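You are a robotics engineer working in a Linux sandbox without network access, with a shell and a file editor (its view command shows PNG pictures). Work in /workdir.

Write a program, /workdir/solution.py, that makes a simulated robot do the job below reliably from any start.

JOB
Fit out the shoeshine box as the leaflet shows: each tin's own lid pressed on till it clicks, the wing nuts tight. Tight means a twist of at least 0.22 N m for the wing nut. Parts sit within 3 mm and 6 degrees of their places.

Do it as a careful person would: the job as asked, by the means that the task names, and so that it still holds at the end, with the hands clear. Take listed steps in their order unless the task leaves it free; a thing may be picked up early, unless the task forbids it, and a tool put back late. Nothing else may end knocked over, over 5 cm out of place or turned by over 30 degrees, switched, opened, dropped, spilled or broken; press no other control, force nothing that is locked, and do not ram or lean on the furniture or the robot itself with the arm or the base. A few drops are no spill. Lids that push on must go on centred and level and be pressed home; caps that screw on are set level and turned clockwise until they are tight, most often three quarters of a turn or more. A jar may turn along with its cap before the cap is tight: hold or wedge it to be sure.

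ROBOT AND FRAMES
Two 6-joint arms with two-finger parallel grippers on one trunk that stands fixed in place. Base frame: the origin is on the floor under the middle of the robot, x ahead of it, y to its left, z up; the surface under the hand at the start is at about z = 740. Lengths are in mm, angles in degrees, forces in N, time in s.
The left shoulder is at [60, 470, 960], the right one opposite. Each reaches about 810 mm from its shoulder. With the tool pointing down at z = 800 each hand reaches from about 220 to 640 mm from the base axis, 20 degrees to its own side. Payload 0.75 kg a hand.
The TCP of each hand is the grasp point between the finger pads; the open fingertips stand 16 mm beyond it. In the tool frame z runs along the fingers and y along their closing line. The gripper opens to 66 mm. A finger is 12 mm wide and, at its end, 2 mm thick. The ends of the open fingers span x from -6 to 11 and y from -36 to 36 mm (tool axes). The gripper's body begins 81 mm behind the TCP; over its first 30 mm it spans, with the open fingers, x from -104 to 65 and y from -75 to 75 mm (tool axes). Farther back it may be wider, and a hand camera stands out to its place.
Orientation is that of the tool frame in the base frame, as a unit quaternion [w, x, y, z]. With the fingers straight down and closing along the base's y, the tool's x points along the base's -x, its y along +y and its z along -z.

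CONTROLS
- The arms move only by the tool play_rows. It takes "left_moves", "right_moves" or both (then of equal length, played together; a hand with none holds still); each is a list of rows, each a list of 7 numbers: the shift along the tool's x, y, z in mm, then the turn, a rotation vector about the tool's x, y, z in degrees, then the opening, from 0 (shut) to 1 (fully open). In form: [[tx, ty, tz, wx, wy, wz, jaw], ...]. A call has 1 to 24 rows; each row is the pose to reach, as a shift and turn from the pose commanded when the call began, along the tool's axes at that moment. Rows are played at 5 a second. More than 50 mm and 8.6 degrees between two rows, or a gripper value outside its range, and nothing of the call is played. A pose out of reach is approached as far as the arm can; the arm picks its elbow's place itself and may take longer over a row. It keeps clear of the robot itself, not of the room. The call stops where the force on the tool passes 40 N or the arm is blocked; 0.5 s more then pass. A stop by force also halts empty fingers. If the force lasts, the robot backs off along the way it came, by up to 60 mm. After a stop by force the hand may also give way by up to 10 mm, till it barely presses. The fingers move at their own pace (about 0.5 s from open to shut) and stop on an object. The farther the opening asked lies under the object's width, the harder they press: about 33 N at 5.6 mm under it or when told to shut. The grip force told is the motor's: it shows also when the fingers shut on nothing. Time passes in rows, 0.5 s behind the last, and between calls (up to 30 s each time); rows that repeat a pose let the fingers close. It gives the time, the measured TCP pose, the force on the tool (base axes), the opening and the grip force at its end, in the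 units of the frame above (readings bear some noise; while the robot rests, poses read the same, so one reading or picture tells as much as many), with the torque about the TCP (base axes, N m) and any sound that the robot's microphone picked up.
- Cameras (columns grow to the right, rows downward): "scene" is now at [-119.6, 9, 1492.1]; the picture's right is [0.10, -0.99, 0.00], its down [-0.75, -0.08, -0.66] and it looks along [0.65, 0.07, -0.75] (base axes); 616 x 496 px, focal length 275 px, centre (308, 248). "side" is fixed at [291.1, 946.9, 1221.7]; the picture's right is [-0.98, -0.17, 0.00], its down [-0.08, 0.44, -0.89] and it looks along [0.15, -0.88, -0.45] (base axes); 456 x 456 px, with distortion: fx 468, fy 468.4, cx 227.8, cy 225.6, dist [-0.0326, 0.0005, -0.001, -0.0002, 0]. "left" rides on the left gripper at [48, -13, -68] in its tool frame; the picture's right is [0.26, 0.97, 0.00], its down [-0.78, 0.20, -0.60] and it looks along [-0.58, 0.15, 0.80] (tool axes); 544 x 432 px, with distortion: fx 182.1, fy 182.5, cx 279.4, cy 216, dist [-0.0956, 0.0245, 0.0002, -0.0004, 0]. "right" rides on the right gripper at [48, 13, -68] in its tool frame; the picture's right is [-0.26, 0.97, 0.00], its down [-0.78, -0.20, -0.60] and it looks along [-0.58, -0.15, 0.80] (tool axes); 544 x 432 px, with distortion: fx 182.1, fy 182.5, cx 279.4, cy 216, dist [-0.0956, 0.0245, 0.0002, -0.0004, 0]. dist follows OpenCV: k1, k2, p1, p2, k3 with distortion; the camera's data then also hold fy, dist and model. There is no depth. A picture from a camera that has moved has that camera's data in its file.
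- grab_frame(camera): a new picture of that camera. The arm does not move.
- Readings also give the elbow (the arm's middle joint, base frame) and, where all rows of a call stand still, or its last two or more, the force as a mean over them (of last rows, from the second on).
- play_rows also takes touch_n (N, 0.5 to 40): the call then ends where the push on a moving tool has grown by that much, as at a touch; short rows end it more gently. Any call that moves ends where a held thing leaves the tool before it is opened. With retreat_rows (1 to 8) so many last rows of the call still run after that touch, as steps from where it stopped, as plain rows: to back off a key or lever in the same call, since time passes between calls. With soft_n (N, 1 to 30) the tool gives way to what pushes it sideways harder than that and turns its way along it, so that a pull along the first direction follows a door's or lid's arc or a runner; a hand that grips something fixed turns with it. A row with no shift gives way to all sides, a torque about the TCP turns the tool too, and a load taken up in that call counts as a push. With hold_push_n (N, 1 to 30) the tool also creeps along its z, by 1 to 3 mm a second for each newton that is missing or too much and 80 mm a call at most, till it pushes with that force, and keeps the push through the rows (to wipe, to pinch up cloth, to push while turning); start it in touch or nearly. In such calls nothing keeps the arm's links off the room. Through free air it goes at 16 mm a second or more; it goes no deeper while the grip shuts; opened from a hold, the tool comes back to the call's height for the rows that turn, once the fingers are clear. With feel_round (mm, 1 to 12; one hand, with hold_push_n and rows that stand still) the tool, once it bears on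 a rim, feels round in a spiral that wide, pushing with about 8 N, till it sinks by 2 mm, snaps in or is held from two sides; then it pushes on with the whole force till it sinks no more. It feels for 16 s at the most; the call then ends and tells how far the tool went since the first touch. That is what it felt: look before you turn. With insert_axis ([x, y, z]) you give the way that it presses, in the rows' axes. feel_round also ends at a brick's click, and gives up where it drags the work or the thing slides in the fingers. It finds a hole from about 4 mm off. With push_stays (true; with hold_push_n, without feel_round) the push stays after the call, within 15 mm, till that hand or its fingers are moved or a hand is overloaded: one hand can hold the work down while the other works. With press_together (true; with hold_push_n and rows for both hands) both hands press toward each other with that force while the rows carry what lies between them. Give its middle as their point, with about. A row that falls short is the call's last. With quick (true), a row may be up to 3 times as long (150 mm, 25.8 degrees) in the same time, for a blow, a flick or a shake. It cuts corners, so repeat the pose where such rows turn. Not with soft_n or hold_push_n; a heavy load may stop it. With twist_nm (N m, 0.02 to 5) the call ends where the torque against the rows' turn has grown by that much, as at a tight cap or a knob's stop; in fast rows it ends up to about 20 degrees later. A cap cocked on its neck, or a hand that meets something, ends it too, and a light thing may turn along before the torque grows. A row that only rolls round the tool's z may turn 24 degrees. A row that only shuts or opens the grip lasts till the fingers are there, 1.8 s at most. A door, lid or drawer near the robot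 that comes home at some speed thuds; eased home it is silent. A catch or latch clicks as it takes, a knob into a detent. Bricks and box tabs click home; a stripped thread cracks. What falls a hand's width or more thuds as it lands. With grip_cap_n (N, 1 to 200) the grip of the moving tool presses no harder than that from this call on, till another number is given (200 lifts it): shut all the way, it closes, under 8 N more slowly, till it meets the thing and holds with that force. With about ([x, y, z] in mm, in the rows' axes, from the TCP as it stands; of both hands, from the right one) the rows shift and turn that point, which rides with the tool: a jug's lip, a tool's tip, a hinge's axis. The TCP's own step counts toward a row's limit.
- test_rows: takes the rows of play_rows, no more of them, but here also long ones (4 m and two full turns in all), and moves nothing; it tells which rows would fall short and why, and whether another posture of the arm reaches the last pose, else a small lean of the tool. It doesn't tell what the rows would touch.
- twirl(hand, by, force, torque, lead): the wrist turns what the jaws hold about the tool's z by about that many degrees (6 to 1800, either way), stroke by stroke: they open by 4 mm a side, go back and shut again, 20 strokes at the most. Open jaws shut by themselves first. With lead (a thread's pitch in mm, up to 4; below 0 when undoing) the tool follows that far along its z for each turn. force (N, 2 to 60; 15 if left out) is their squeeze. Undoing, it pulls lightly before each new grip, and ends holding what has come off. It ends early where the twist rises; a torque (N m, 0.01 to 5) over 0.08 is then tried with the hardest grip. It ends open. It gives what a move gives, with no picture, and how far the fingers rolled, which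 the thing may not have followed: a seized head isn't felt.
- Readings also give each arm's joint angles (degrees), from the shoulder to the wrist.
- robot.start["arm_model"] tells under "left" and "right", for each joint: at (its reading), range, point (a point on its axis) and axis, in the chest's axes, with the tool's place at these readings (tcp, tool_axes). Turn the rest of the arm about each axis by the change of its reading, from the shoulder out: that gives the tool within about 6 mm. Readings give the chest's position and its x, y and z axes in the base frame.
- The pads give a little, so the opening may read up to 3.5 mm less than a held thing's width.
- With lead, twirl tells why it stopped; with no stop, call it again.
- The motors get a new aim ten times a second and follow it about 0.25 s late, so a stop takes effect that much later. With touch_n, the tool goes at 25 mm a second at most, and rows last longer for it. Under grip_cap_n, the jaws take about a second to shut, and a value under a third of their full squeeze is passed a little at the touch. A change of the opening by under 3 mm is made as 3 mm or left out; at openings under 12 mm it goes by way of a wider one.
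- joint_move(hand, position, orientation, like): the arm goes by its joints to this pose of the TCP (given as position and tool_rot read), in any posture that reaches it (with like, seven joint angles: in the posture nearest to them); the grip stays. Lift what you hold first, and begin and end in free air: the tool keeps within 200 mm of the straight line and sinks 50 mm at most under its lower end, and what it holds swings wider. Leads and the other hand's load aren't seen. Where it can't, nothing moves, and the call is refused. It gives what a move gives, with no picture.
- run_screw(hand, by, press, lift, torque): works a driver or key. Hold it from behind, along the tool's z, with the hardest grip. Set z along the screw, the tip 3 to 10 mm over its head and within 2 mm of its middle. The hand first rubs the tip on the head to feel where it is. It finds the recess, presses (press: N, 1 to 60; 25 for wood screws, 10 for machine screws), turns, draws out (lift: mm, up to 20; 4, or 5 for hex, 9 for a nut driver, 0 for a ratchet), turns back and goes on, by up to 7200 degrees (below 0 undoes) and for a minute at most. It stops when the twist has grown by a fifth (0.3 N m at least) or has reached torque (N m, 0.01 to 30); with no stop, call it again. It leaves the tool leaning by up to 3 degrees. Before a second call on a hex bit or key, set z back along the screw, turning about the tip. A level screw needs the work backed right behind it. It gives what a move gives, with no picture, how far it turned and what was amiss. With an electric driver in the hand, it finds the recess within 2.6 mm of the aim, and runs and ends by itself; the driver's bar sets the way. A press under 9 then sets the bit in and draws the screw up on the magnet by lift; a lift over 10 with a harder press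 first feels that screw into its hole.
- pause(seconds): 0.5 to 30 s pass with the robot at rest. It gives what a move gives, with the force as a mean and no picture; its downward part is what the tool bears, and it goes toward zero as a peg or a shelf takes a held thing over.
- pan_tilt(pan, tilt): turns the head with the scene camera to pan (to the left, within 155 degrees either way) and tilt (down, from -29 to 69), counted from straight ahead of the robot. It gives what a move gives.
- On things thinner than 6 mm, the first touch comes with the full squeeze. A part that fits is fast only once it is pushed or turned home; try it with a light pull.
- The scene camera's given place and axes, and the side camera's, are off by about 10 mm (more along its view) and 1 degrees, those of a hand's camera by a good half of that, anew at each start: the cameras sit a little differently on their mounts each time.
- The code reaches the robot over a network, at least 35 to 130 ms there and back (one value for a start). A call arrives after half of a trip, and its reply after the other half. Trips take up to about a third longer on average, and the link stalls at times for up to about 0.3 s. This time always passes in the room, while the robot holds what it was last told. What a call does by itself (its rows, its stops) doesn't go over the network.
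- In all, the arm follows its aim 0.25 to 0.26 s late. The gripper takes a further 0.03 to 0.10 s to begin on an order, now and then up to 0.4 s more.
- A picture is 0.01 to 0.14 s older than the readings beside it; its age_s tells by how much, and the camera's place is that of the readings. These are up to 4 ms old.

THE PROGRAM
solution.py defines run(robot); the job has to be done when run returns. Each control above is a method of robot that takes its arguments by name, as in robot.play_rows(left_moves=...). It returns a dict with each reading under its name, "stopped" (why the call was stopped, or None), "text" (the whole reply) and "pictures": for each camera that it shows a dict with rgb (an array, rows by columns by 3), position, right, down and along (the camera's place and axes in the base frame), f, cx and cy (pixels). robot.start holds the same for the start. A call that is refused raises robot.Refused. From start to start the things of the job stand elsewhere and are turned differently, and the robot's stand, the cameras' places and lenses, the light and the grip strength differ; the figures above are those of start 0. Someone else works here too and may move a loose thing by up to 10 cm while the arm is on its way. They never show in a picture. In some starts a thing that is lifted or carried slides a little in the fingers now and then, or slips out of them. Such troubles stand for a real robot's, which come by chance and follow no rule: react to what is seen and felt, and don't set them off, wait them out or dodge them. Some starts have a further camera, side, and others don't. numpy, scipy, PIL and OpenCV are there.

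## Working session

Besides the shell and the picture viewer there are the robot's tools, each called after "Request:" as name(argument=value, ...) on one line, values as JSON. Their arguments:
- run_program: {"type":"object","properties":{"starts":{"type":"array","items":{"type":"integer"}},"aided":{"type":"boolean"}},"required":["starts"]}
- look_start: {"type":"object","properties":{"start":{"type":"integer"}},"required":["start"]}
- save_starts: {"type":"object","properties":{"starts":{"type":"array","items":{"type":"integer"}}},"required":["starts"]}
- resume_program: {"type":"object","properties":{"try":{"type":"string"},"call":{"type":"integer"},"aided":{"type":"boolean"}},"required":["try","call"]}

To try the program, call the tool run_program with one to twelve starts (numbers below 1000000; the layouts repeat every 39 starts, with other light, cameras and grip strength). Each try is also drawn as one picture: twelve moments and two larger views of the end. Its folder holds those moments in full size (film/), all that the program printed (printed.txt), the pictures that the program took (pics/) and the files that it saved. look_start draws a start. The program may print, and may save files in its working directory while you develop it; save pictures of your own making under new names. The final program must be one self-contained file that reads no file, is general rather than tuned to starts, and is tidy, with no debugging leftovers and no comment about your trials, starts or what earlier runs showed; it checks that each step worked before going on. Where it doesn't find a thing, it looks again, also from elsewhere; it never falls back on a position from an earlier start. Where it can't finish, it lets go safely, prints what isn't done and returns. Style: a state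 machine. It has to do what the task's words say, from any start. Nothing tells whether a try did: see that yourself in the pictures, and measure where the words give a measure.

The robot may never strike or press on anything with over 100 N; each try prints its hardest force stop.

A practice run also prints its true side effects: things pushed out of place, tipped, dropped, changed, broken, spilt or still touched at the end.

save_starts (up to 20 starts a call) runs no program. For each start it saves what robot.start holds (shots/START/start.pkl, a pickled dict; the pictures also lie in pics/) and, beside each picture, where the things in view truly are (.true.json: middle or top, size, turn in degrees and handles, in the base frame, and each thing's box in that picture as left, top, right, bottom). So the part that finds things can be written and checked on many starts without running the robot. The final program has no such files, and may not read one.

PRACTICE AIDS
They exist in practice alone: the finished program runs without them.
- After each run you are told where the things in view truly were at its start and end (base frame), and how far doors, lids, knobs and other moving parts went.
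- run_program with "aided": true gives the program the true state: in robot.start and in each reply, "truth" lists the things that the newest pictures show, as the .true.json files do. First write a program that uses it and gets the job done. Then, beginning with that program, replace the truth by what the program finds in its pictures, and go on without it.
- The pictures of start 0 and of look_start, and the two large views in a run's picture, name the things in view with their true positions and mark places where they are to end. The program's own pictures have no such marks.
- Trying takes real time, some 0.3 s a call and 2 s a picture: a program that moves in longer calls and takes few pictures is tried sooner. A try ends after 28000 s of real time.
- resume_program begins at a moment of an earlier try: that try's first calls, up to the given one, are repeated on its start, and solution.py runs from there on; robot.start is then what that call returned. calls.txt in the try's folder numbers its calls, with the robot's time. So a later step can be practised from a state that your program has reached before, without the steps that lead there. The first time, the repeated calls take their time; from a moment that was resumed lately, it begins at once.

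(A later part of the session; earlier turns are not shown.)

```bash
cd /workdir && cat src/g_find.py src/e_cell.py | head -c 29000
```

```text
# ---------------------------------------------------------------- keeping track of the things

SURVEY = (((310, 420, 1000), -5, 5, 0), ((470, 370, 1000), -10, 30, 0),
          ((420, 170, 1000), -40, 25, 35), ((330, 90, 960), -55, 12, -15))
LANDMARKS = ("box", "bar", "leaflet")
RACK_SLOTS = [flat(0, y, 6) for y in (42, 0, -42)]
LEAST_VOTE = {"leaflet": 0.0, "long": 0.0, "short": 0.0, "bottle": 0.1, "tin": 0.08, "lid": 0.08}
LEAST_SCORE = {"nut": 0.42, "lid": 0.48}
LEDGES = TABLE_Z + vec(0, DECK_Z, 29, 46)
LYING, PROPPED = (3, 3, 0.7, 2, 2, 5), (5, 5, 5, 10, 10, 10)


def vantages(arm, variety=0.0):
    """Poses from which a hand sees its half of the table."""
    s = -SIDE[arm.hand]
    return [pose(vec(x, s * y, z) + variety * RANDOM.uniform(-40, 40, 3) * vec(1, 1.5, 0.5),
                 leaning(s * heading + variety * RANDOM.uniform(-20, 20), lean) @ rz(-s * roll))
            for (x, y, z), heading, lean, roll in SURVEY]


class Finder:
    """Looks for things by their colours, and makes sure of them by their edges."""

    def __init__(self, cell):
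        self.cell, self.table, self.ghosts = cell, cell.add("table", "table"), []

    def room_for(self, thing, near=None):
        """A test of where a thing may stand: on the table, in no other thing, and close to near if given."""
        others = [t for t in self.cell.things if t.known and t not in (thing, self.table) and not t.parent
                  and {t.kind, thing.kind} != {"pad", "rest"}]
        margin = 0.4 * skin_of(thing.kind, thing.colour).width

        def allowed(spots):
            on = at(inv(self.table.T if self.table.known else flat(580, 0, TABLE_Z)), spots)
            free = (abs(on[:, 1]) < TABLE_HALF[1] - 15) & (on[:, 0] > 5 - TABLE_HALF[0]) & (on[:, 0] < 190)
            for other in others:
                on = at(inv(other.T), spots)[:, :2]
                if other.kind in ROUND_KINDS:
                    free &= np.linalg.norm(on, axis=1) > other.shape.high[0] + margin
                else:
                    free &= ((on < other.shape.low[:2] - margin) | (on > other.shape.high[:2] + margin)).any(1)
            for ghost in self.ghosts if thing.kind == "nut" else ():
                free &= np.linalg.norm(spots - ghost, axis=1) > 15
            return free if near is None else free & (np.linalg.norm(spots[:, :2] - near[:2], axis=1) < 170)
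        return allowed

    def edge_score(self, thing, T, views, deviations):
        """How well a thing at about T would lie on the edges in some views. Nothing is taken in."""
        thing.put(None, T, *deviations)
        fits = [fit for fit in (self.cell.measure(view, thing, take=False) for view in views) if fit]
        thing.local = None
        amounts = [min(fit.amount, 80) for fit in fits]
        return (sum(fit.score * amount for fit, amount in zip(fits, amounts)) + 0.55 * 20) / (sum(amounts) + 20)

    def candidates(self, thing, sights, near):
        """Poses where a thing may be, with their votes."""
        skin, rack = skin_of(thing.kind, thing.colour), self.cell.first("rack")
        if thing.kind in DIVIDERS:
            dividers = [t for t in self.cell.things if t.kind in DIVIDERS and t.known]
            slots = [rack.T @ slot for slot in RACK_SLOTS if rack.known]
            slots = [T for T in slots if all(norm((T - t.T)[:3, 3]) > 20 for t in dividers)]
            return [(poll(sights, skin, np.r_[T[:3, 3], yaw_of(T)][None])[0], T) for T in slots]
        found = seek(sights, skin, self.room_for(thing, near), [TABLE_Z + 5 * (thing.kind == "pad")])
        return [(vote, T @ flat(0, 0, 0, yaw)) for vote, T in found for yaw in (0, 180)[:1 + (thing.kind == "box")]]

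    def find(self, things, sights, near=None):
        """Look for things that may be taken for one another, and share the places out among them."""
        views, places, rated = [sight.view for sight in sights], [], {}
        for looks, thing in {(t.kind, t.colour): t for t in things}.items():
            doubt = self.doubt(thing, len(views) == 1 and thing.kind in LANDMARKS)
            for vote, T in self.candidates(thing, sights, near):
                score = self.edge_score(thing, T, views, doubt)
                if vote > LEAST_VOTE.get(thing.kind, 0.15) and score > LEAST_SCORE.get(thing.kind, 0.52):
                    places += [T] * all(norm((T - place)[:2, 3]) > 30 for place in places)
                    key = looks, int(np.argmin([norm((T - place)[:2, 3]) for place in places]))
                    rated[key] = max(rated.get(key, (0,)), (vote + 2 * score, T, doubt), key=lambda entry: entry[0])
        table = [[rated.get(((t.kind, t.colour), k), (0,)) for k in range(len(places))] for t in things]
        merits = np.array([[max(0, entry[0] - 1.0) for entry in row] for row in table])
        pairs = [pair for pair in zip(*linear_sum_assignment(merits, maximize=True)) if merits[pair]]
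        for row, column in pairs:
            thing, (_, T, doubt) = things[row], table[row][column]
            thing.put(None, T, *doubt)
            for view in sorted(views, key=lambda view: norm((view.frame().T - T)[:3, 3])):
                self.cell.measure(view, thing)
            for sight in sights:
                sight.cover(thing.shape, inv(sight.eye) @ thing.T, 2.5)

    @staticmethod
    def doubt(thing, wide=False):
        """How far a thing may be from where its colours put it."""
        if thing.kind == "pad":
            return 6, 6, 5, 14, 5, 4
        shift, yaw = (20, 3) if wide else (3, 15) if thing.kind == "nut" else (3, 2)
        return shift, shift, FLAT, FLAT, FLAT, FLAT if thing.kind in ROUND_KINDS else yaw

    def sights(self, views):
        sights = [Sight(view, self.cell.screens(view)) for view in views]
        return [sight for sight in sights if sight.usable]

    def find_all(self, things, views, near=None):
        """Look for those things that are not known, in this order; tins and lids are told apart together."""
        sights = self.sights(views) if not all(thing.known for thing in things) else []
        for thing in things if sights else []:
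            kinds = ("tin", "lid") if thing.kind in ("tin", "lid") else (thing.kind,)
            for _ in range(2):
                if not thing.known:
                    self.find([t for t in things if t.kind in kinds and not t.known], sights, near)

    def take_bearings(self, views):
        """Find the large things, and by them the errors of cameras and arms, anew till all the views agree."""
        head, box, bar = views[0], self.cell.first("box"), self.cell.first("bar")
        for least in (0.93, 0.92, 0.9, 0.88, 0.85, 0.8, 0):
            self.cell.forget()
            self.find_all([box, bar], [head])
            if not box.known:
                continue
            for view in views[1:]:
                self.cell.measure_fingers(view)
            amounts = {view: len(seen_pieces(view, box.shape, inv(view.frame().T) @ box.T)[0]) for view in views[1:]}
            self.follow_up(sorted(amounts, key=amounts.get, reverse=True), [box, bar])
            self.find_all([self.cell.first("leaflet")], [head])
            doubt = (14, 35, FLAT, FLAT, FLAT, 1)
            places = [flat(x, 0, TABLE_Z) for x in range(550, 720, 20)]
            self.table.put(None, max(places, key=lambda T: self.edge_score(self.table, T, views, doubt)), *doubt)
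            self.follow_up(views, [self.table])
            if min(self.agreement([view for view in views if view.arm is arm], things)
                   for arm in (None, *self.cell.arms.values()) for things in ([box, bar], [self.table])) >= least:
                return

    def agreement(self, views, things):
        """How well some things lie on the edges in some views, as a share of what is usual."""
        fits = [(fit, USUAL_SCORE.get(t.kind, 0.75)) for view in views for t in things
                if t.known and (fit := self.cell.measure(view, t, take=False))]
        return (sum(fit.amount * fit.score / usual for fit, usual in fits) + 4) / (sum(fit.amount for fit, _ in fits) + 5)

    def rate(self, thing, parent, local, doubt, views):
        """How well a thing at about this pose agrees with some views together, and the pose at which it does."""
        results = []
        for first in [view for view in views if view.arm][-3:]:
            with self.cell.filter.trial():
                thing.put(parent, local, *doubt)
                self.follow_up(sorted(views, key=lambda view: (view is not first, not view.arm)), [thing])
                results.append((self.agreement(views, [thing]), thing.local))
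        return max(results, key=lambda result: result[0])

    def postures(self, thing, sights, near):
        """Poses (vote, pose, doubt) of a thing that may have fallen: on the table, or also on and against others near a point."""
        def close(spots):
            return np.linalg.norm(spots[:, :2] - near[:2], axis=1) < 190

        found = [(vote, T, self.doubt(thing)) for vote, T in self.candidates(thing, sights, None)]
        if thing.kind in DIVIDERS:
            found = [(1.0, T, LEANING) for _, T, _ in found]
        for rest in RESTS[thing.kind]:
            found += [entry + (LYING,) for entry in seek(sights, skin_of(thing.kind, thing.colour, rest), self.room_for(thing))]
        tilts = [(tilt, 90 * (thing.kind not in ROUND_KINDS)) for tilt in range(0, 181, 30)]
        for rest in [] if near is None else [UPRIGHT] + RESTS["nut"] if thing.kind == "nut" else tilts:
            skin, heights = skin_of(thing.kind, thing.colour, rest), np.r_[LEDGES, [near[2]] * (rest[0] == 0)]
            found += [entry + (PROPPED,) for entry in seek(sights, skin, close, heights, 3)]
        return sorted(found, key=lambda entry: -entry[0])

    def locate(self, thing, views, near=None):
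        """The pose, however a thing lies, that agrees best with the colours and edges in some views: (merit, pose, doubt)."""
        others = [t for t in self.cell.things if t.known and t is not self.table]
        best = (0.0, None, None)
        for vote, T, doubt in self.postures(thing, self.sights(views), near)[:12]:
            if vote > -0.1:
                score, T = self.rate(thing, None, T, doubt, views)
                sunk = min([gap_between(thing.shape, T, t.shape, t.T, 0) for t in others] + [at(T, thing.shape.points)[:, 2].min() - TABLE_Z])
                merit = score + min(vote, 0.3 if doubt is LEANING else 0.5) / 2 - 0.06 * (doubt is PROPPED) + min(0, sunk + 3) / 20
                best = max(best, (merit, T, doubt), key=lambda entry: entry[0])
        return best

    def turn_over(self, thing, views):
        """A fallen divider looks much the same either way up: turn it if its notches say so. Tells whether they did."""
        if thing.kind not in DIVIDERS or not thing.fallen:
            return False
        ways = (thing.local, thing.local @ pose(EZ * thing.shape.high[2], rx(180)))
        kept, turned = (self.rate(thing, None, way, LYING, views) for way in ways)
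        if turned[0] > kept[0] + 0.02:
            thing.put(None, turned[1], *LYING)
            self.follow_up(views, [thing])
        return turned[0] > kept[0] + 0.02

    def look_round(self, fallen, views):
        """What has fallen may have knocked its neighbours: follow them up, and give up those that don't show."""
        for thing in self.cell.things:
            if thing.known and not thing.parent and thing.kind in GRASPS and thing is not fallen:
                if gap_between(thing.shape, thing.T, fallen.shape, fallen.T, 100) < 100:
                    fits = [fit for view in views if view.arm and (fit := self.cell.measure(view, thing, doubts=thing.doubts))]
                    if len(fits) > 1 and not any(fit.good for fit in fits):
                        thing.lose()

    def follow_up(self, views, things):
        """Take in how some things lie in some views; what does not fit at first may fit after the rest."""
        pairs = [(view, thing) for view in views for thing in things if thing.known]
        for _ in range(2):
            pairs = [pair for pair in pairs if (fit := self.cell.measure(*pair)) and not fit.good]

    def confirm(self, thing, view):
        """Make sure of a standing thing that did not show well: look for it round its last place."""
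        thing.lose()
        self.find_all([thing], [view], thing.last[:3, 3])
        if thing.known and not ((fit := self.cell.measure(view, thing, take=False)) and fit.good):
            thing.local = None
        return thing.known

    def refresh(self):
        """Look over the table from the head: notice what is no longer where it was, and find what has not been seen."""
        view, box = self.cell.picture(), self.cell.first("box")
        loose = [t for t in self.cell.things if t.known and not t.parent and t.kind in GRASPS and not t.fallen]
        sight = Sight(view, self.cell.screens(view, loose))
        fit = self.cell.measure(view, box, False, box.doubts) if box.known else None
        if fit and fit.good and norm(unstep(inv(box.T) @ view.frame().T @ fit.T) * vec(1, 1, 0, 0, 0, 3)) > 5:
            self.cell.measure(view, box, doubts=box.doubts[1:])
        elif not (fit and fit.good):
            box.local = None
        for thing in loose:
            place = np.r_[thing.T[:3, 3], yaw_of(thing.T)][None]
            vote, share = sight.agreement(skin_of(thing.kind, thing.colour), place, 80)
            if share[0] > 0.4 and vote[0] < 0:
                fit = self.cell.measure(view, thing, take=False)
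                if fit and not fit.good:
                    thing.lose()
        self.find_all([t for t in self.cell.things if t.local is None and not t.lost], [view])


# ---------------------------------------------------------------- the arms, the things and looking at them

FULL_OPENING = 66.0
PINCH = vec(2.4, 0, 14)
FLAT = 0.02
EDGE_ON, LEANING = (2, 0, 4, 0, 3, 0), (10, 1.5, FLAT, 7, FLAT, 1.5)
USUAL_SCORE = {"table": 0.84, "box": 0.8, "bar": 0.9, "rest": 0.85, "pad": 0.8, "long": 0.82, "short": 0.82,
               "rack": 0.64, "tin": 0.68, "lid": 0.76, "bottle": 0.82, "dauber": 0.78, "nut": 0.7}


class Thing:
    """A thing's pose: on the table, in a hand or in the box, whichever is its parent."""

    def __init__(self, cell, name, kind, colour=None):
        self.filter, self.name, self.kind, self.colour = cell.filter, name, kind, colour
        self.shape, self.parent, self.local, self.last, self.seated = SHAPES[kind], None, None, None, False
        self.part = self.filter.enrol(self, np.zeros(6))

    def correct(self, change):
        if self.local is not None:
            self.local = self.local @ step(change)

    def put(self, parent, local, *deviations):
        self.parent, self.local = parent, local
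        self.filter.fade(self.part, 0.0)
        self.loosen(*deviations)

    def loosen(self, *deviations):
        self.filter.cov[self.part, self.part] += self.spread(*deviations)

    def spread(self, *deviations):
        """The covariance of a motion about the pinch that holds it, along the table if it has fallen, else in its own axes."""
        axes = np.eye(4)
        if isinstance(self.parent, Arm):
            axes = inv(self.local) @ pose(PINCH)
        elif self.fallen:
            axes = pose(self.shape.middle, self.T[:3, :3].T)
        return adjoint(axes) @ variances(*deviations) @ adjoint(axes).T

    def hand_to(self, parent, *deviations):
        """Let the thing, as it lies, go along with another parent from now on."""
        self.put(parent, inv(parent.T) @ self.T if parent else self.T, *deviations)

    def lose(self):
        """Give up its pose, and keep in mind where it was last."""
        self.last, self.parent, self.local, self.seated = self.T, None, None, False

    @contextlib.contextmanager
    def imagined(self, parent, local):
        """Let the thing be elsewhere for the sake of a plan."""
        real = self.parent, self.local
        self.parent, self.local = parent, local
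        try:
            yield
        finally:
            self.parent, self.local = real

    @property
    def known(self):
        return self.local is not None and (self.parent is None or self.parent.known)

    @property
    def lost(self):
        return self.local is None and self.last is not None

    @property
    def fallen(self):
        return not self.parent and tilt_of(self.local) > 40

    @property
    def doubts(self):
        """How far it may have moved since it was last seen: as a rule, and after a knock or a slip."""
        if isinstance(self.parent, Arm):
            return [(0.5, 0.2, 0.5, 0.3, 1.0, 0.3), (3, 0.5, 4, 1, 7, 1)]
        if self.parent:
            return [(0.2, 0.2, 0.2, 0.1, 0.1, 0.1)]
        if self.kind == "pad":
            return [(0.3, 0.3, 0.5, 1, 0.5, 0.3), (5, 5, 3, 8, 3, 4)]
        if self.kind in DIVIDERS and not self.fallen:
            return [(0.3, 0.3, 0, 0.3, 0, 0.1), (6, 6, 0, 0, 0, 3), LEANING]
        yaw = 0 if self.kind in ROUND_KINDS and not self.fallen else min(15, 400 / self.shape.radius)
        return [(0.3, 0.3, 0, 0, 0, min(yaw, 0.1)), (6, 6, 0, 0, 0, yaw)] + [(22, 22, 0, 0, 0, 6)] * (self.kind == "box")

    @property
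    def T(self):
        return self.parent.T @ self.local if self.parent else self.local

    @property
    def middle(self):
        return at(self.T, self.shape.middle)

    def summit(self, offset=(0, 0, 0)):
        """The point of its top that lies over its middle, or beside that by offset."""
        eye, back = self.middle + offset + 200 * EZ, inv(self.T)
        return eye - EZ * min(200.0, self.shape.depths(at(back, eye), -back[None, :3, 2], 0.0)[0])

    def frame(self):
        return (self.parent.frame() if self.parent else self.filter.origin()).then(self.local, self.part)


class Mount:
    """Where a camera truly sits in the frame that carries it."""

    def __init__(self, cell, local, *deviations):
        self.filter, self.nominal, self.deviations = cell.filter, local, deviations
        self.local, self.part = local, cell.filter.enrol(self, *deviations)

    def correct(self, change):
        self.local = self.local @ step(change)

    def forget(self):
        self.local = self.nominal
        self.filter.fade(self.part, 0.0)
        self.filter.loosen(self.part, *self.deviations)


class Arm:
    """One arm: the errors of its readings, the slack of its joints, and its moves."""

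    OFFSETS = vec(0.8, 0.6, 0.7, 2.2, 1.9, 2.8)
    DRIFT = vec(0.05, 0.08, 0.08, 0.15, 0.15, 0.15)
    JITTER = vec(0.08, 0.09, 0.12, 0.2, 0.15, 0.2)
    STIFFNESS = vec(80, 270, 227, 40, 110, 9)
    known = True

    def __init__(self, cell, hand):
        self.cell, self.hand, self.filter = cell, hand, cell.filter
        start = cell.robot.start
        self.take_readings(start)
        self.opening, self.grasp = FULL_OPENING, None
        self.slack, self.doubt = self.dead_band(self.q)[0], np.ones(6)
        self.offsets, self.drift = np.zeros(6), np.zeros(6)
        self.part = self.filter.enrol(self, self.OFFSETS, self.DRIFT)
        self.base = Mount(cell, pose(SHOULDER[hand]), (6, 3, 2, 0.3, 0.3, 0.01))
        self.camera_read, self.pictures = inv(self.read) @ View(start["pictures"][hand]).read, 1
        self.camera = Mount(cell, self.camera_read, (3.5, 3.5, 5.5, 0.4, 0.4, 0.4))

    def forget(self):
        self.offsets, self.drift = np.zeros(6), np.zeros(6)
        self.filter.fade(self.part, 0.0)
        self.filter.loosen(self.part, self.OFFSETS, self.DRIFT)
        self.base.forget()
        self.camera.forget()

    def take_readings(self, reply):
        w, x, y, z = reply[self.hand + "_tool_rot"]
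        self.locate(pose(reply[self.hand + "_position"], Rotation.from_quat([x, y, z, w]).as_matrix()))
        self.width = reply[self.hand + "_gripper_width"]
        self.force = vec(*reply[self.hand + "_wrist_force"])
        self.twist = float(self.read[:3, 2] @ reply[self.hand + "_wrist_torque"])

    def take_camera_place(self, place):
        """A picture tells the camera's place, and with it the tool's, once more."""
        self.pictures += 1
        self.camera_read = blend(self.camera_read, inv(self.read) @ place, 1 / self.pictures)
        before = self.q
        self.locate(blend(self.read, place @ inv(self.camera_read), 0.5))
        self.slack += before - self.q

    def locate(self, read):
        self.read, self.q = read, joints_for(self.hand, read)

    def correct(self, change):
        self.offsets, self.drift = self.offsets + change[:6], self.drift + change[6:]

    def tool_at(self, q):
        """The tool's true pose when the joints read q."""
        return self.base.local @ pose(-SHOULDER[self.hand]) @ forward(self.hand, q + self.offsets + self.drift)

    @property
    def T(self):
        return self.tool_at(self.q)

    @property
    def held(self):
        return next((thing for thing in self.cell.things if thing.known and thing.parent is self), None)

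    def frame(self, q=None):
        q = (self.q if q is None else q) + self.offsets + self.drift
        tool, slopes = forward(self.hand, q), jacobian(self.hand, q)
        frame = self.filter.origin().then(self.base.local, self.base.part).then(pose(-SHOULDER[self.hand]) @ tool)
        frame.slope[:, self.part] += np.tile(np.vstack([tool[:3, :3].T @ slopes[:3], tool[:3, :3].T @ slopes[3:]]), 2)
        return frame

    def camera_frame(self, q):
        return self.frame(q).then(self.camera.local, self.camera.part)

    def joints(self, T):
        """The readings at which the tool truly has the pose T; None where the arm can't get there."""
        q = joints_for(self.hand, pose(SHOULDER[self.hand]) @ inv(self.base.local) @ T)
        if q is None:
            return None
        q = q - self.offsets - self.drift
        return q if (q > JOINT_LOW).all() and (q < JOINT_HIGH).all() else None

    def bodies(self, q=None, opening=None):
        """The shapes of fingers, hand, forearm and upper arm with their poses."""
        q = self.q if q is None else q
        tool, points = self.tool_at(q), arm_chain(self.hand, q + self.offsets)[1]
        opening = self.width if opening is None else opening
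        return [(fingers_shape(round(max(opening, 0))), tool), (HAND_SHAPE, tool),
                (FOREARM_SHAPE, pointing(points[2], points[3])), (UPPER_ARM_SHAPE, pointing(points[1], points[2]))]

    def dead_band(self, q):
        """How far each joint's aim lies beyond it at rest: the middle of that range and half its width."""
        tool = forward(self.hand, q)
        reach = norm((at(tool, (0, 0, -100)) - SHOULDER[self.hand])[:2]) / 100
        return vec(0, -0.2 * reach, -0.3, 0, -0.08, 0), vec(0.13, 0.16 * reach, 0.35, 0.12, 0.17, 0.12)

    def rows(self, path, opening):
        """Rows that take the joints along path: each joint is led by its slack, the way it has to go."""
        aim, (middle, half) = self.q + self.slack, self.dead_band(self.q)
        begin = inv(forward(self.hand, aim))
        here, slack, heading, rows = self.q.copy(), np.clip(self.slack, middle - half, middle + half), np.zeros(6), []
        for q, jaw in zip(path, np.broadcast_to(opening, len(path))):
            moving = np.abs(q - here) > 0.025
            middle, half = self.dead_band(q)
            heading[moving] = np.sign(q - here)[moving]
            slack[moving], here[moving] = (middle + heading * half)[moving], q[moving]
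            stride = unstep(inv(forward(self.hand, aim)) @ forward(self.hand, here + slack))
            aim = aim + (here + slack - aim) / max(1.0, norm(stride[:3]) / 48, norm(stride[3:]) / 8.2)
            rows.append(np.r_[unstep(begin @ forward(self.hand, aim)), jaw / FULL_OPENING].tolist())
        return rows, aim, heading

    def arrived(self, reply, aim=None, heading=None, free=False):
        """Take in the readings after a move. One through free air shows where the joints' aim really lies."""
        before = self.q
        self.take_readings(reply)
        went, (middle, half) = self.q - before, self.dead_band(self.q)
        if aim is None:
            self.slack, self.doubt = middle, np.ones(6)
        else:
            self.slack, self.doubt = aim - self.q, self.doubt + (0.02 * norm(went)) ** 2 + 0.0005
        if free:
            moved = (went * heading > 0.06) | (np.abs(went) > 1.5)
            likely = np.where(moved, middle + heading * half, np.clip(self.slack, middle - half, middle + half))
            gain = self.doubt / (self.doubt + self.JITTER ** 2)
            self.slack += gain * (likely - self.slack)
            self.doubt *= 1 - gain * moved
        keep = math.exp(-norm(went) / 40 - 0.01)
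        drift = slice(self.part.start + 6, self.part.stop)
        self.drift *= keep
        self.filter.fade(drift, keep)
        self.filter.loosen(drift, self.DRIFT * math.sqrt(1 - keep ** 2))

    def follow(self, path, opening=None, free=True, **options):
        return self.cell.play({self: (path, self.opening if opening is None else opening)}, free, **options)

    def line(self, T, pace=20.0, start=None):
        """Joint readings along the straight way to T, about pace mm apart; None where it leaves the reach."""
        start = self.T if start is None else start
        way, twist = T[:3, 3] - start[:3, 3], rotvec(start[:3, :3].T @ T[:3, :3])
        count = max(1, math.ceil(norm(way) / pace), math.ceil(norm(twist) / min(5.5, pace)))
        path = [self.joints(pose(start[:3, 3] + way * share, start[:3, :3] @ turn(twist * share)))
                for share in np.arange(1, count + 1) / count]
        return None if any(q is None for q in path) else path

    def go(self, T, pace=20.0, opening=None, free=True, **options):
        path = self.line(T, pace)
        if path is None:
            raise Trouble(f"the {self.hand} arm can't reach there")
        return self.follow(path, opening, free, **options)

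    def settle(self, T, within=0.4):
        """Move to T and correct what the soft joints leave over."""
        for _ in range(5):
            off = self.T[:3, 3] - T[:3, 3]
            if norm(off[:2]) < within and abs(off[2]) < 1 + within and norm(rotvec(inv(T) @ self.T)) < 0.7 * within:
                return
            self.go(T, 4)
            if self.T[2, 3] - T[2, 3] > 5 and self.force[2] > 15:
                raise Trouble(f"the {self.hand} hand bears on something")

    def roll(self, angle, pace, axis=EZ, **options):
        """Turn the tool about an axis of its own; clockwise, seen along the fingers, counts up."""
        shares = np.linspace(0, 1, 1 + math.ceil(abs(angle) / pace))[1:]
        rows = [[0, 0, 0, *(axis * angle * share).tolist(), self.opening / FULL_OPENING] for share in shares]
        aim = self.q + self.slack + vec(0, 0, 0, 0, 0, SIDE[self.hand] * angle)
        reply = self.cell.robot.play_rows(**{self.hand + "_moves": rows}, **options)
        self.arrived(reply, None if reply["stopped"] or "about" in options else aim)
        return reply

    def bearing(self, q, force):
        """The joints' aim at which the tool, held back at the readings q, presses with this force."""
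        return q + np.degrees(jacobian(self.hand, q)[:3].T @ force * 0.18 / math.pi / self.STIFFNESS)

    def grip(self, *openings):
        """Stand still, without pushing, while the fingers go to these openings in turn."""
        return self.follow([self.q] * len(openings), openings, False)


def pointing(start, end):
    z = unit(end - start)
    x = unit(np.cross(z, EY + 0.01 * EX))
    return pose(start, np.column_stack([x, np.cross(z, x), z]))


class Trouble(Exception):
    """A step did not go as planned."""


class Cell:
    """The robot and everything that is known about the things before it."""

    def __init__(self, robot):
        self.robot, self.filter = robot, Filter()
        self.arms = {hand: Arm(self, hand) for hand in SIDE}
        self.head = Mount(self, np.eye(4), (7, 7, 15, 0.9, 0.9, 0.9))
        self.things, self.sounds = [], []

    def add(self, name, kind, colour=None):
        self.things.append(Thing(self, name, kind, colour))
        return self.things[-1]

    def forget(self):
        """Give up all that was learnt about the cameras, the arms and the things."""
        self.head.forget()
        for arm in self.arms.values():
            arm.forget()
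        for thing in self.things:
            thing.local = None

    def first(self, kind):
        return next(thing for thing in self.things if thing.kind == kind)

    def other(self, arm):
        return next(other for other in self.arms.values() if other is not arm)

    def play(self, moves, free=True, **options):
        """Play equally long paths on one or both arms; moves maps an arm to its path and opening."""
        length = len(next(iter(moves.values()))[0])
        for first in range(0, length, 24):
            plans = {arm: arm.rows(path[first:first + 24], opening) for arm, (path, opening) in moves.items()}
            reply = self.robo
```

```bash
cd /workdir && cat src/g_find.py src/e_cell.py | tail -c +29001
```

```text
t.play_rows(**{arm.hand + "_moves": plan[0] for arm, plan in plans.items()}, **options)
            self.sounds += [reply["heard"]] if reply.get("heard") else []
            for arm, (_, aim, heading) in plans.items():
                arm.opening = float(np.ravel(moves[arm][1])[-1])
                if reply["stopped"] or "hold_push_n" in options:
                    arm.arrived(reply)
                else:
                    arm.arrived(reply, aim, heading, free)
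            if reply["stopped"]:
                break
        if free and reply["stopped"] and not options:
            raise Trouble(f"a move was cut short: {reply['stopped']}")
        return reply

    def picture(self, arm=None):
        """A new picture from a hand's camera or the head's, with a function that gives the camera's frame."""
        name = arm.hand if arm else "scene"
        view = View(self.robot.grab_frame(camera=name)["pictures"][name])
        view.arm = arm
        if arm:
            arm.take_camera_place(view.read)
            view.frame = functools.partial(arm.camera_frame, arm.q)
        else:
            view.frame = lambda: self.filter.origin().then(view.read).then(self.head.local, self.head.part)
        view.postures = {other: (other.q, other.width) for other in self.arms.values()}
        return view

    def screens(self, view, but=()):
        """All that may hide something in a view, in the camera's frame."""
        back, found = inv(view.frame().T), []
        for arm, posture in view.postures.items():
            bodies = [(shape, back @ T, 0.7 if arm is view.arm else 6.0) for shape, T in arm.bodies(*posture)]
            found += bodies[:1] if arm is view.arm else bodies
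        found.append((TRUNK_SHAPE, back, 3.0))
        found += [(DECK_SHAPE, back @ t.T, 0.3) for t in self.things if t.kind == "box" and t.known and t not in but]
        return found + [(t.shape, back @ t.T, 0.3) for t in self.things if t.known and t not in but]

    def measure(self, view, thing, take=True, doubts=(np.zeros(6),)):
        """Fit a thing in a view, allowing that it moved by one of the doubts, and take the fit in if it is good.

        Gives the fit, or None if too little of the thing shows.
        """
        frame, usual = thing.frame().seen_from(view.frame()), USUAL_SCORE.get(thing.kind, 0.75)
        best, screens = None, self.screens(view, [thing])
        for doubt in doubts:
            fit = fit_shape(view, thing.shape, frame.T, self.filter.spread(frame) + thing.spread(doubt), screens, usual)
            if fit and fit.amount >= 5 and (best is None or fit.score > best.score + 0.07):
                best, fit.doubt, fit.good = fit, doubt, fit.score > 0.78 * usual
            if best and best.score > 0.95 * usual:
                break
        if take and best and best.good:
            self.take_in(view, thing, best)
        return best

    def take_in(self, view, thing, fit):
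        floor = variances([0.08 + norm(at(fit.T, thing.shape.middle)) / 1500] * 3, [0.06] * 3)
        if thing.kind in DIVIDERS and view.arm and thing.parent is view.arm:
            floor += variances(EDGE_ON)
        thing.loosen(fit.doubt)
        self.filter.observe(lambda: thing.frame().seen_from(view.frame()), fit, floor)

    def measure_fingers(self, view):
        """Find the camera's place on its mount from the fingers in its picture."""
        def predict():
            return view.arm.frame().seen_from(view.frame())
        frame = predict()
        fit = fit_shape(view, finger_edges(view.arm.width), frame.T, self.filter.spread(frame), good=0.78)
        if fit and fit.score > 0.66:
            self.filter.observe(predict, fit, variances([0.35] * 3, [0.15] * 3))
        return fit

    def look(self, arm, *things):
        """Follow some things up in a new picture. Gives the view and those of the things that show well."""
        view = self.picture(arm)
        return view, [t for t in things if (fit := self.measure(view, t, doubts=t.doubts)) and fit.good]
```

```bash
cd /workdir && cat src/i_hands.py | head -c 29500
```

```text
# ---------------------------------------------------------------- what the hands do

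PARK = {hand: pose((250, -side * 520, 1080), DOWN) for hand, side in SIDE.items()}
ENTRY = {"long": 32, "short": 35, "tin": 7, "lid": 8, "bottle": 7, "dauber": 7, "bar": 28, "nut": 12, "pad": 12}
FEEL_PUSH = {"tin": 4, "bottle": 4, "bar": 6, "nut": 3, "pad": 6}
PECKS = [(0, 0)] * 3 + [(r * math.cos(2.4 * k), r * math.sin(2.4 * k)) for k, r in enumerate(np.linspace(0.6, 1.6, 10))]
LID_TOP, PRESS_FORCES, NUDGE_FORCE = 10.4, (8, 16, 24, 30, 36), 5.0
SEATED = (0.8, 0.8, 0.3, 0.3, 0.3, 0.3)
ASKEW = {"long": (1, 0.5, 3, 0.3, 2, 0.2), "short": (1, 0.5, 3, 0.3, 4, 0.3), "bar": (1, 1, 4, 3, 2, 0.5), "pad": (3, 3, 3, 4, 4, 2)}
THIN_KINDS = DIVIDERS + ("nut",)
SURE_MERITS = (1.15, 1.05, 1.0, 0.95, 0.88)
THREAD_START, TIGHT, STEADY_FORCE = 6.0, 0.4, 12.0


class Hands:
    """The moves of the job. Each checks that it worked and raises Trouble if it did not."""

    def __init__(self, cell, planner, finder, layout):
        self.cell, self.planner, self.finder, self.layout = cell, planner, finder, layout
        self.box, self.bar, self.helper = cell.first("box"), cell.first("bar"), None

    def park(self, but=None):
        self.helper = None
        for arm in sorted(self.cell.arms.values(), key=lambda arm: -arm.T[2, 3]):
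            if arm is not but and norm(unstep(inv(PARK[arm.hand]) @ arm.read)) > 40:
                self.planner.travel(arm, arm.tool_at(joints_for(arm.hand, PARK[arm.hand])))

    def retreat(self, arm, height=45):
        """Draw a hand up and away from whatever it touches."""
        ways = (lifted(arm.T, height), lifted(arm.T, height / 2), arm.T @ pose((0, 0, -height)))
        path = next(filter(None, (arm.line(T, 8) for T in ways)), None)
        if path:
            with contextlib.suppress(Trouble):
                arm.follow(path)

    @staticmethod
    def holds(arm):
        return max(arm.grasp.width - 4, 1.2) < arm.width < arm.grasp.width + 2.5

    def check_hold(self, arm):
        if not self.holds(arm):
            raise Trouble(f"the {arm.hand} hand has no proper hold")

    def clasp(self, plan, thing):
        """Shut the fingers on a thing; if they hold it, it goes along with them from now on."""
        arm = plan.arm
        arm.grasp, local = plan.grasp, inv(arm.T) @ thing.T @ plan.pick.twin
        closing = plan.grasp.width + (vec(8, 4, 0, -4) if thing.fallen else vec(0))
        arm.grip(*closing[closing > 12], SHUT)
        if self.holds(arm):
            thing.put(arm, local, 1, 1, 1.5, 2, 2, 1.5)
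            thing.seated = False

    def near(self, thing):
        """The large things that help to place a hand near a thing."""
        return [t for t in (self.box, self.bar) if t is not thing and t.known and not isinstance(t.parent, Arm)
                and norm((t.T - thing.T)[:3, 3]) < 330]

    def watch(self, arm, thing):
        """Look at a thing at the box, with the other hand too if it helps; the box has to show where it is expected."""
        things = [self.box] + [self.bar] * (self.bar.seated and thing is not self.bar) + [thing]
        if not any([self.box in self.cell.look(eye, *things)[1] for eye in (arm, self.helper) if eye]):
            if self.helper or not arm.held:
                raise Trouble("the box is not where it was")
            self.call_helper(arm, thing)
            self.watch(arm, thing)

    def call_helper(self, arm, thing):
        """Bring the idle hand to where it sees the held thing's foot from another side, and a divider by its face."""
        if not self.helper:
            foot = at(thing.T, (STUD_X * (thing is self.bar) * SIDE[arm.hand] * np.sign(thing.T[1, 0]), 0, 0))
            eyes = [at(arm.T, arm.camera.local[:3, 3])]
            if thing.kind in DIVIDERS:
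                foot, eyes = thing.middle, [thing.middle + thing.T[:3, :3] @ ry(angle) @ EZ for angle in range(-90, 91, 20)]
            helper, T = self.planner.vantage(foot, eyes)
            self.planner.travel(helper, T, FULL_OPENING)
            self.helper = helper

    @staticmethod
    def above(thing, hold, height):
        """The tool's pose over a grasp, with its fingertips so high above the thing."""
        tool = thing.T @ hold
        return lifted(tool, at(thing.T, thing.shape.points)[:, 2].max() - at(tool, PINCH)[2] + height)

    def approach(self, plan, thing):
        """Bring the open hand over a thing and look at it. Tells whether the plan's grasp still fits."""
        arm, hold, expected = plan.arm, plan.pick.twin @ plan.grasp.tool, thing.T
        self.planner.travel(arm, self.above(thing, hold, 28), plan.grasp.wide)
        view, shown = self.cell.look(arm, *self.near(thing), thing)
        if thing not in shown and not thing.parent and not self.finder.confirm(thing, view):
            raise Trouble(f"the {thing.name} is not where it was")
        self.finder.turn_over(thing, [view])
        q, obstacles = arm.joints(thing.T @ hold), self.planner.obstacles(arm, [thing])
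        return (norm((thing.T - expected)[:3, 3]) < 20 and q is not None
                and self.planner.clearance(arm, q, plan.grasp.wide, obstacles, 1) > 0)

    def pick(self, plan, thing):
        arm, hold = plan.arm, plan.pick.twin @ plan.grasp.tool
        arm.go(self.above(thing, hold, 9), 10)
        self.cell.look(arm, thing)
        arm.settle(self.above(thing, hold, 8), 2.0)
        if thing.fallen and thing.kind in THIN_KINDS:
            arm.go(raised(thing.T @ hold, 6), 5)
            arm.settle(raised(thing.T @ hold, 6), 0.8)
            arm.go(raised(thing.T @ hold, -2.5), 1.5, free=False)
        else:
            arm.go(thing.T @ hold, 7)
            arm.settle(thing.T @ hold, 1.5)
        lift = ENTRY[thing.kind] + 15 if thing.parent else 30
        self.clasp(plan, thing)
        self.check_hold(arm)
        arm.go(raised(arm.T, lift), 5)
        self.check_hold(arm)
        self.cell.look(arm, thing)

    def hand_over(self, plan, thing):
        """Let the other hand take the held thing over in the air."""
        giver, taker = thing.parent, plan.arm

        def tool(back):
            return thing.T @ plan.pick.twin @ plan.grasp.tool @ pose((0, 0, -back))

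        self.park(but=giver)
        self.planner.travel(giver, plan.goal.T @ inv(thing.local))
        self.planner.travel(taker, tool(55), plan.grasp.wide)
        for back in (35, 20, 0):
            self.check_hold(giver)
            if not (self.cell.look(giver, thing)[1] + self.cell.look(taker, thing)[1]):
                raise Trouble(f"the {thing.name} does not show in the hand")
            taker.go(tool(back), 5)
        taker.settle(tool(0), 1.2)
        self.clasp(plan, thing)
        idle = self.cell.other(thing.parent)
        idle.grip(min(FULL_OPENING, idle.grasp.width + 10))
        idle.go(idle.T @ pose((0, 0, -55)), 5)
        self.park(but=thing.parent)
        self.check_hold(taker)
        self.cell.look(taker, thing)

    def stance_for(self, plan, thing):
        """The stance at a plan's goal for the thing as it now lies in the hand."""
        grasp = plan.grasp._replace(tool=inv(thing.local))
        return self.planner.placing(plan.arm, thing, grasp, plan.goal, 40.0) or plan.place

    def let_go(self, plan, thing, parent):
        """Unload the arm, open the fingers as far as there is room, and draw them up."""
        arm, grasp = plan.arm, plan.grasp
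        self.park(but=arm)
        obstacles = self.planner.obstacles(arm)
        openings = np.linspace(grasp.wide, grasp.loose, 5)
        arm.grip(SHUT)
        thing.hand_to(parent, 0.5, 0.5, 1, 1, 1, 0.5)
        arm.grip(next((o for o in openings if self.planner.clearance(arm, arm.q, o, obstacles, 2) > 1.5), grasp.loose))
        self.retreat(arm, 45)

    def set_down(self, plan, thing):
        """Stand the held thing on the table or on the bar."""
        arm = plan.arm
        place = plan.goal.T @ self.stance_for(plan, thing).twin
        self.planner.travel(arm, raised(place, 30) @ inv(thing.local))
        self.check_hold(arm)
        self.cell.look(arm, *self.near(thing), thing)
        arm.go(raised(place, 6) @ inv(thing.local), 6)
        self.cell.look(arm, thing)
        arm.go(raised(place, -1.5) @ inv(thing.local), 2, free=False)
        self.check_hold(arm)
        self.let_go(plan, thing, None)
        thing.put(None, flat(*thing.T[:2, 3], place[2, 3], yaw_of(thing.T)), self.finder.doubt(thing))
        self.cell.look(arm, thing)

    def lay_down(self, arm):
        """Get rid of a held thing that can't be stood up: on a free spot if there is one, else where it is."""
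        thing, tool = arm.held, self.planner.bedding(arm)
        if tool is not None:
            with contextlib.suppress(Trouble):
                self.planner.travel(arm, raised(tool, 30))
                self.cell.look(arm, *self.near(thing), thing)
                arm.go(raised(tool, 6), 6)
                arm.go(raised(tool, -1), 2, free=False)
                arm.grip(SHUT)
        thing.lose()
        arm.grip(arm.grasp.wide)
        self.retreat(arm, 80)

    def hover(self, plan, thing, seat):
        """Bring the held thing just over its seat in the box, looking at both as it comes nearer."""
        arm, entry = plan.arm, ENTRY[thing.kind]

        def aim(height, swing=0):
            return self.box.T @ raised(seat, height) @ flat(0, 0, 0, swing) @ inv(thing.local)

        def room(swing):
            q = arm.joints(aim(entry + 24, swing))
            return -99 if q is None else self.planner.clearance(arm, q, arm.width, self.planner.obstacles(arm), 9, thing) - strain(q)

        swing = max((20, -20, 15, -15, 25, -25), key=room) if thing.kind == "long" else 0
        self.planner.travel(arm, aim(max(entry + 24, 45), swing))
        for height, swing in [(entry + 14, swing)] * bool(swing) + [(entry + 12, 0), (entry + 4, 0)]:
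            self.check_hold(arm)
            self.watch(arm, thing)
            arm.go(aim(height, swing), 5)

    def height(self, thing, seat):
        return (inv(self.box.T @ seat) @ thing.T)[2, 3]

    def sink(self, plan, thing, seat, floor):
        """Lower the held thing into its seat down to floor: straight if it goes, else feeling or pecking for it."""
        arm, entry = plan.arm, ENTRY[thing.kind]
        for count, peck in enumerate(PECKS[:4] if thing.kind in FEEL_PUSH else PECKS):
            def aim(height):
                return self.box.T @ shifted(seat, (*peck, height)) @ inv(thing.local)
            if count or thing.kind == "dauber":
                with contextlib.suppress(Trouble):
                    self.call_helper(arm, thing)
            self.watch(arm, thing)
            arm.settle(aim(max(entry + 2.5, floor)))
            if floor > entry - 3:
                return arm.go(aim(floor), 1.5, free=False)
            for stop in sorted({max(floor, entry - 4.5), floor}, reverse=True):
                arm.go(aim(stop), 1.5 if stop > entry - 8 else 3, free=False)
                if self.height(thing, seat) > stop + 2.5:
                    break
            if self.height(thing, seat) > floor + 2.5 and thing.kind in FEEL_PUSH:
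                arm.follow([arm.q] * 2, hold_push_n=FEEL_PUSH[thing.kind], feel_round=3, insert_axis=(-arm.T[2, :3]).tolist())
            self.check_hold(arm)
            self.watch(arm, thing)
            if self.height(thing, seat) < floor + 3:
                return None
            arm.go(raised(arm.T, entry + 4 - self.height(thing, seat)), 3)
        raise Trouble(f"the {thing.name} does not go in")

    def sway_down(self, arm, divider, start, depth, across, along):
        """Lower the held divider from the pose start, while it sways along its slots and each of its ends across."""
        path = []
        for k in range(round(4 * depth)):
            one, other = across * math.sin(k / 1.9), across * math.cos(k / 1.9)
            sway = flat(along * math.sin(k / 1.3), (one + other) / 2, -k / 4, math.degrees((one - other) / 2 / divider.shape.high[0]))
            path.append(arm.joints(start @ sway @ inv(divider.local)))
        if any(q is None for q in path):
            raise Trouble(f"the {arm.hand} arm can't reach there")
        arm.follow(path, free=False)
        self.check_hold(arm)
        self.watch(arm, divider)

    def slot_in(self, arm, divider, seat):
        """Get both ends of a divider into their slots, then a short one's notch over the long one, and push it home."""
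        entry = ENTRY[divider.kind]
        with contextlib.suppress(Trouble):
            self.call_helper(arm, divider)
        for sway in (1.2, 1.8, 2.2):
            self.watch(arm, divider)
            arm.settle(self.box.T @ raised(seat, entry + 3) @ inv(divider.local), 0.7)
            self.watch(arm, divider)
            self.sway_down(arm, divider, self.box.T @ raised(seat, entry + 1), entry - 23, sway, 0.7 * sway)
            ends = at(inv(self.box.T) @ divider.T, corners(vec(-1, 1) * divider.shape.high[0], [0], [0]))
            if ends[:, 2].max() < WALL_Z - 1.5:
                break
            arm.go(raised(arm.T, entry + 8 - self.height(divider, seat)), 3)
        else:
            raise Trouble(f"the {divider.name} does not go in")
        for sway in (0.8, 1.6):
            if divider.kind == "short" and self.height(divider, seat) > 15:
                arm.go(raised(arm.T, 21 - self.height(divider, seat)), 2, free=False)
                self.sway_down(arm, divider, divider.T, 11, 0, sway)
        arm.go(raised(arm.T, -1.5 - self.height(divider, seat)), 2, free=False)
        self.watch(arm, divider)
        if self.height(divider, seat) > 8:
            raise Trouble(f"the {divider.name} does not go home")

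    def insert(self, plan, thing):
        stance = self.stance_for(plan, thing)
        seat = plan.goal.local @ stance.twin
        self.hover(plan, thing, seat)
        if thing.kind in DIVIDERS:
            self.slot_in(plan.arm, thing, seat)
        else:
            self.sink(plan, thing, seat, stance.drop)
        self.let_go(plan, thing, self.box)
        thing.put(self.box, seat, *SEATED)

    def look_at(self, point, views):
        """One more view of a point, from another side than these."""
        arm, T = self.planner.vantage(point, [view.frame().T[:3, 3] for view in views])
        self.park(but=arm)
        self.planner.travel(arm, T, FULL_OPENING)
        return self.cell.look(arm, *[t for t in (self.box, self.bar) if t.known and (t is self.box or t.seated)])

    def trace(self, thing):
        """Find a thing that has slipped or been moved: look round its last place, from ever more sides till it is sure."""
        last, thing.last = thing.last[:3, 3], None
        self.park()
        views, point = [self.cell.picture()], np.r_[last[:2], TABLE_Z + 20]
        for sure in SURE_MERITS:
            views.append(self.look_at(point, views[1:])[0])
            merit, T, doubt = self.finder.locate(thing, views, last if len(views) > 2 else None)
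            looked, point = point, at(T, thing.shape.middle) if merit > 0.75 else np.r_[last[:2], TABLE_Z + 20] + RANDOM.normal(0, 50, 3) * vec(1, 1, 0)
            if merit > sure and norm(point - looked) < 100:
                thing.put(None, T, *doubt)
                self.finder.follow_up(views[::-1], [thing])
                self.finder.turn_over(thing, views)
                return self.finder.look_round(thing, views)
        self.finder.ghosts.append(last)
        raise Trouble(f"the {thing.name} is not to be seen")

    def verify(self, thing, seat):
        """Measure how a thing has come to lie in the box; from more sides, unless it plainly is in its seat."""
        thing.put(self.box, seat, *SEATED)
        top = at(thing.T, EZ * thing.shape.high[2])
        arm = next((arm for arm in self.cell.arms.values() if norm(arm.T[:3, 3] - top) < 130), None)
        view, shown = self.cell.look(arm, self.box) if arm else self.look_at(top, [])
        if self.box not in shown:
            raise Trouble("the box is not where it was")
        views, doubt = [view], ASKEW.get(thing.kind, (4, 4, 2, 7, 7, 0))
        while True:
            seated = self.finder.rate(thing, self.box, seat, SEATED, views)[0]
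            askew, local = self.finder.rate(thing, self.box, raised(seat, 3), doubt, views)
            askew -= (0.11 if len(views) == 1 else 0.05) + 0.25 * ((inv(seat) @ local)[2, 3] < -0.7)
            if seated > max(askew, 0.85) or len(views) == 3:
                break
            views.append(self.look_at(top, views)[0])
        if max(seated, askew) < 0.62:
            thing.lose()
            raise Trouble(f"the {thing.name} is not in its place")
        thing.put(self.box, seat if seated > askew else local, *SEATED)
        self.finder.follow_up(views, [thing])

    def touch(self, thing, point, busy=None):
        """Set the shut fingertips of the free hand that gets there best on a point of a thing. Gives that arm."""
        stances = [(stance, arm) for arm in self.cell.arms.values()
                   if arm is not busy and (stance := self.planner.poke(arm, thing, point))]
        if not stances:
            raise Trouble(f"no fingertip gets at the {thing.name}")
        stance, arm = min(stances, key=lambda pair: pair[0].cost)
        ground = thing.parent or thing
        tool = inv(ground.T) @ stance.tool
        if not busy:
            self.park(but=arm)
        self.planner.travel(arm, raised(ground.T @ tool, 40), SHUT)
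        self.cell.look(arm, ground)
        arm.go(raised(ground.T @ tool, 6), 7)
        arm.settle(raised(ground.T @ tool, 4), 1.2)
        arm.go(ground.T @ tool, 2, free=False)
        return arm

    def press(self, lid):
        """Press a lid straight down, harder and harder, till it clicks."""
        arm, known = self.touch(lid, at(lid.T, EZ * LID_TOP)), len(self.cell.sounds)
        touch = arm.q
        for force in PRESS_FORCES:
            stopped = arm.follow([arm.bearing(touch, -EZ * share * force) for share in (0.85, 1, 1)], free=False)["stopped"]
            if stopped or self.cell.sounds[known:]:
                break
        if not stopped:
            arm.follow([arm.bearing(touch, -EZ * share * force) for share in (0.6, 0.2)], free=False)
        self.retreat(arm)

    def nudge(self, thing, way):
        """Draw a thing along way, with a fingertip pressed lightly on its top."""
        arm = self.touch(thing, thing.summit(unit(way) * 6 * (thing.kind in ("tin", "lid"))))
        path = [arm.q] * 2 + (arm.line(shifted(arm.T, way), max(1.5, norm(way) / 20)) or [])
        arm.follow([arm.bearing(q, -EZ * NUDGE_FORCE) for q in path], free=False)
        self.retreat(arm)

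    def start_nut(self, plan, nut):
        """Set the held nut on its stud with the wrist wound back, and turn it under a light push."""
        arm = plan.arm
        seats = [plan.goal.local @ twin for twin in TWINS["tin"]]
        rolls = [(abs(SIDE[arm.hand] * q[5] + 155), k) for k, seat in enumerate(seats)
                 if (q := arm.joints(self.box.T @ seat @ inv(nut.local))) is not None]
        if not rolls:
            raise Trouble("the stud is out of reach")
        seat = seats[min(rolls)[1]]
        self.hover(plan, nut, seat)
        self.sink(plan, nut, seat, THREAD_START)
        self.park(but=arm)
        while SIDE[arm.hand] * arm.q[5] < 100:
            before = arm.q[5]
            reply = arm.roll(65, 6.5, -nut.local[:3, 2], about=nut.local[:3, 3].tolist(), hold_push_n=3, twist_nm=0.3)
            if reply["stopped"] or abs(arm.q[5] - before) < 30:
                break
        self.check_hold(arm)
        height = self.height(nut, seat)
        self.let_go(plan, nut, self.box)
        nut.put(self.box, flat(*seat[:2, 3], seat[2, 3] + height, yaw_of(nut.local)), 0.3, 0.3, 1, 0.5, 0.5, 3)
        self.watch(arm, nut)

    def straddle(self, arm, nut):
        """The tool's pose with a finger on either side of a nut's hub, between its wings, the wrist wound back."""
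        axis = flat(*nut.T[:3, 3], yaw_of(nut.T))
        tools = [axis @ pose((0, 0, 22), rz(yaw) @ DOWN) @ pose((-1, 0, 0)) for yaw in (-20, 160)]
        rolls = [(abs(SIDE[arm.hand] * q[5] + 60), k) for k, T in enumerate(tools) if (q := arm.joints(T)) is not None]
        if not rolls:
            raise Trouble("the stud is out of reach")
        return tools[min(rolls)[1]]

    def screw(self, nut):
        """Run a started nut down by its wings, half a turn a stroke, and tighten it."""
        arm = min(self.cell.arms.values(), key=lambda arm: reach(arm, nut.T[:3, 3]))
        self.planner.travel(arm, raised(self.straddle(arm, nut), 24), 50)
        idle = []
        for _ in range(16):
            self.watch(arm, nut)
            tool = self.straddle(arm, nut)
            turn_back = SIDE[arm.hand] * (arm.joints(tool)[5] - arm.q[5])
            if abs(turn_back) > 20:
                arm.roll(turn_back, 20)
            arm.settle(tool, 0.8)
            arm.grip(20)
            begin = arm.q[5]
            reply = arm.roll(min(215, 160 - SIDE[arm.hand] * begin), 10, twist_nm=0.15)
            tight = bool(reply["stopped"]) and self.tighten(arm, float(np.median(idle or [0.12])))
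            idle += [] if reply["stopped"] else [arm.twist]
            turned = SIDE[arm.hand] * (arm.q[5] - begin)
            nut.local = nut.local @ flat(0, 0, -turned / 430, min(0, 35 - turned))
            nut.loosen(0, 0, 0.3, 0, 0, 8)
            arm.roll(-8, 8)
            arm.grip(50)
            if self.helper:
                self.retreat(self.helper)
                self.park(but=arm)
            if tight:
                self.retreat(arm, 35)
                self.watch(arm, nut)
                return
            arm.roll(8 - turned, 20)
        raise Trouble("the nut does not tighten")

    def tighten(self, arm, idle):
        """Turn on in small steps till the twist is well above that of the wrist alone."""
        twists = [abs(arm.twist) - abs(idle)]
        while len(twists) < 50 and SIDE[arm.hand] * arm.q[5] < 165:
            if np.mean(twists[-2:]) >= TIGHT:
                return True
            if not self.helper and sum(twist > 0.12 for twist in twists) > 15:
                self.steady(arm)
            arm.roll(1.0 if twists[-1] > 0.12 else 2.5, 5)
            twists.append(abs(arm.twist) - abs(idle))
        return False

    def steady(self, arm):
        """Keep the box from turning along with a nut: the other hand bears on the far end of the bar."""
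        helper = self.touch(self.bar, self.bar.summit(self.bar.T[:3, 0] * 105 * SIDE[arm.hand] * np.sign(self.bar.T[1, 0])), arm)
        helper.follow([helper.bearing(helper.q, -EZ * STEADY_FORCE)] * 2, free=False)
        self.helper = helper

    def pinch_stud(self, arm, x, lean):
        def tool(height):
            return raised(self.layout.stud_tool(arm, self.box.T, x, lean), height)
        self.planner.travel(arm, tool(40), 30)
        self.cell.look(arm, self.box)
        arm.go(tool(22), 8)
        self.cell.look(arm, self.box)
        arm.go(tool(0), 6)
        arm.settle(tool(0), 1.0)
        arm.grasp = STUD_GRASP
        arm.grip(SHUT)
        self.check_hold(arm)

    def haul(self, haul):
        """Take the box by its two studs and set it down at its new place."""
        (near, near_x), (far, far_x) = haul.near, haul.far
        leans = self.layout.stud_leans(near, near_x, haul.pull + self.layout.carry(haul.pull[-1], haul.goal))
        self.pinch_stud(near, near_x, leans[0])
        if len(haul.pull) > 1:
            near.follow(self.layout.stud_path(near, near_x, haul.pull, leans), free=False)
            self.box.put(None, haul.pull[-1], 4, 6, 3, 1, 1.5, 2)
            self.check_hold(near)
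            self.cell.look(None, self.box)
            self.cell.look(near, self.box)
        poses = [self.box.T] + self.layout.carry(self.box.T, haul.goal)
        far_leans = self.layout.stud_leans(far, far_x, poses)
        self.pinch_stud(far, far_x, far_leans[0])
        leans = self.layout.stud_leans(near, near_x, poses, [leans[len(haul.pull) - 1]])
        self.cell.play({near: (self.layout.stud_path(near, near_x, poses, leans), SHUT),
                        far: (self.layout.stud_path(far, far_x, poses, far_leans), SHUT)}, False)
        self.box.put(None, haul.goal, 4, 4, FLAT, FLAT, FLAT, 1.5)
        self.cell.play({arm: ([arm.q], 30) for arm in (near, far)}, False)
        for arm in (near, far):
            self.retreat(arm, 40)
            self.cell.look(arm, self.box)
```

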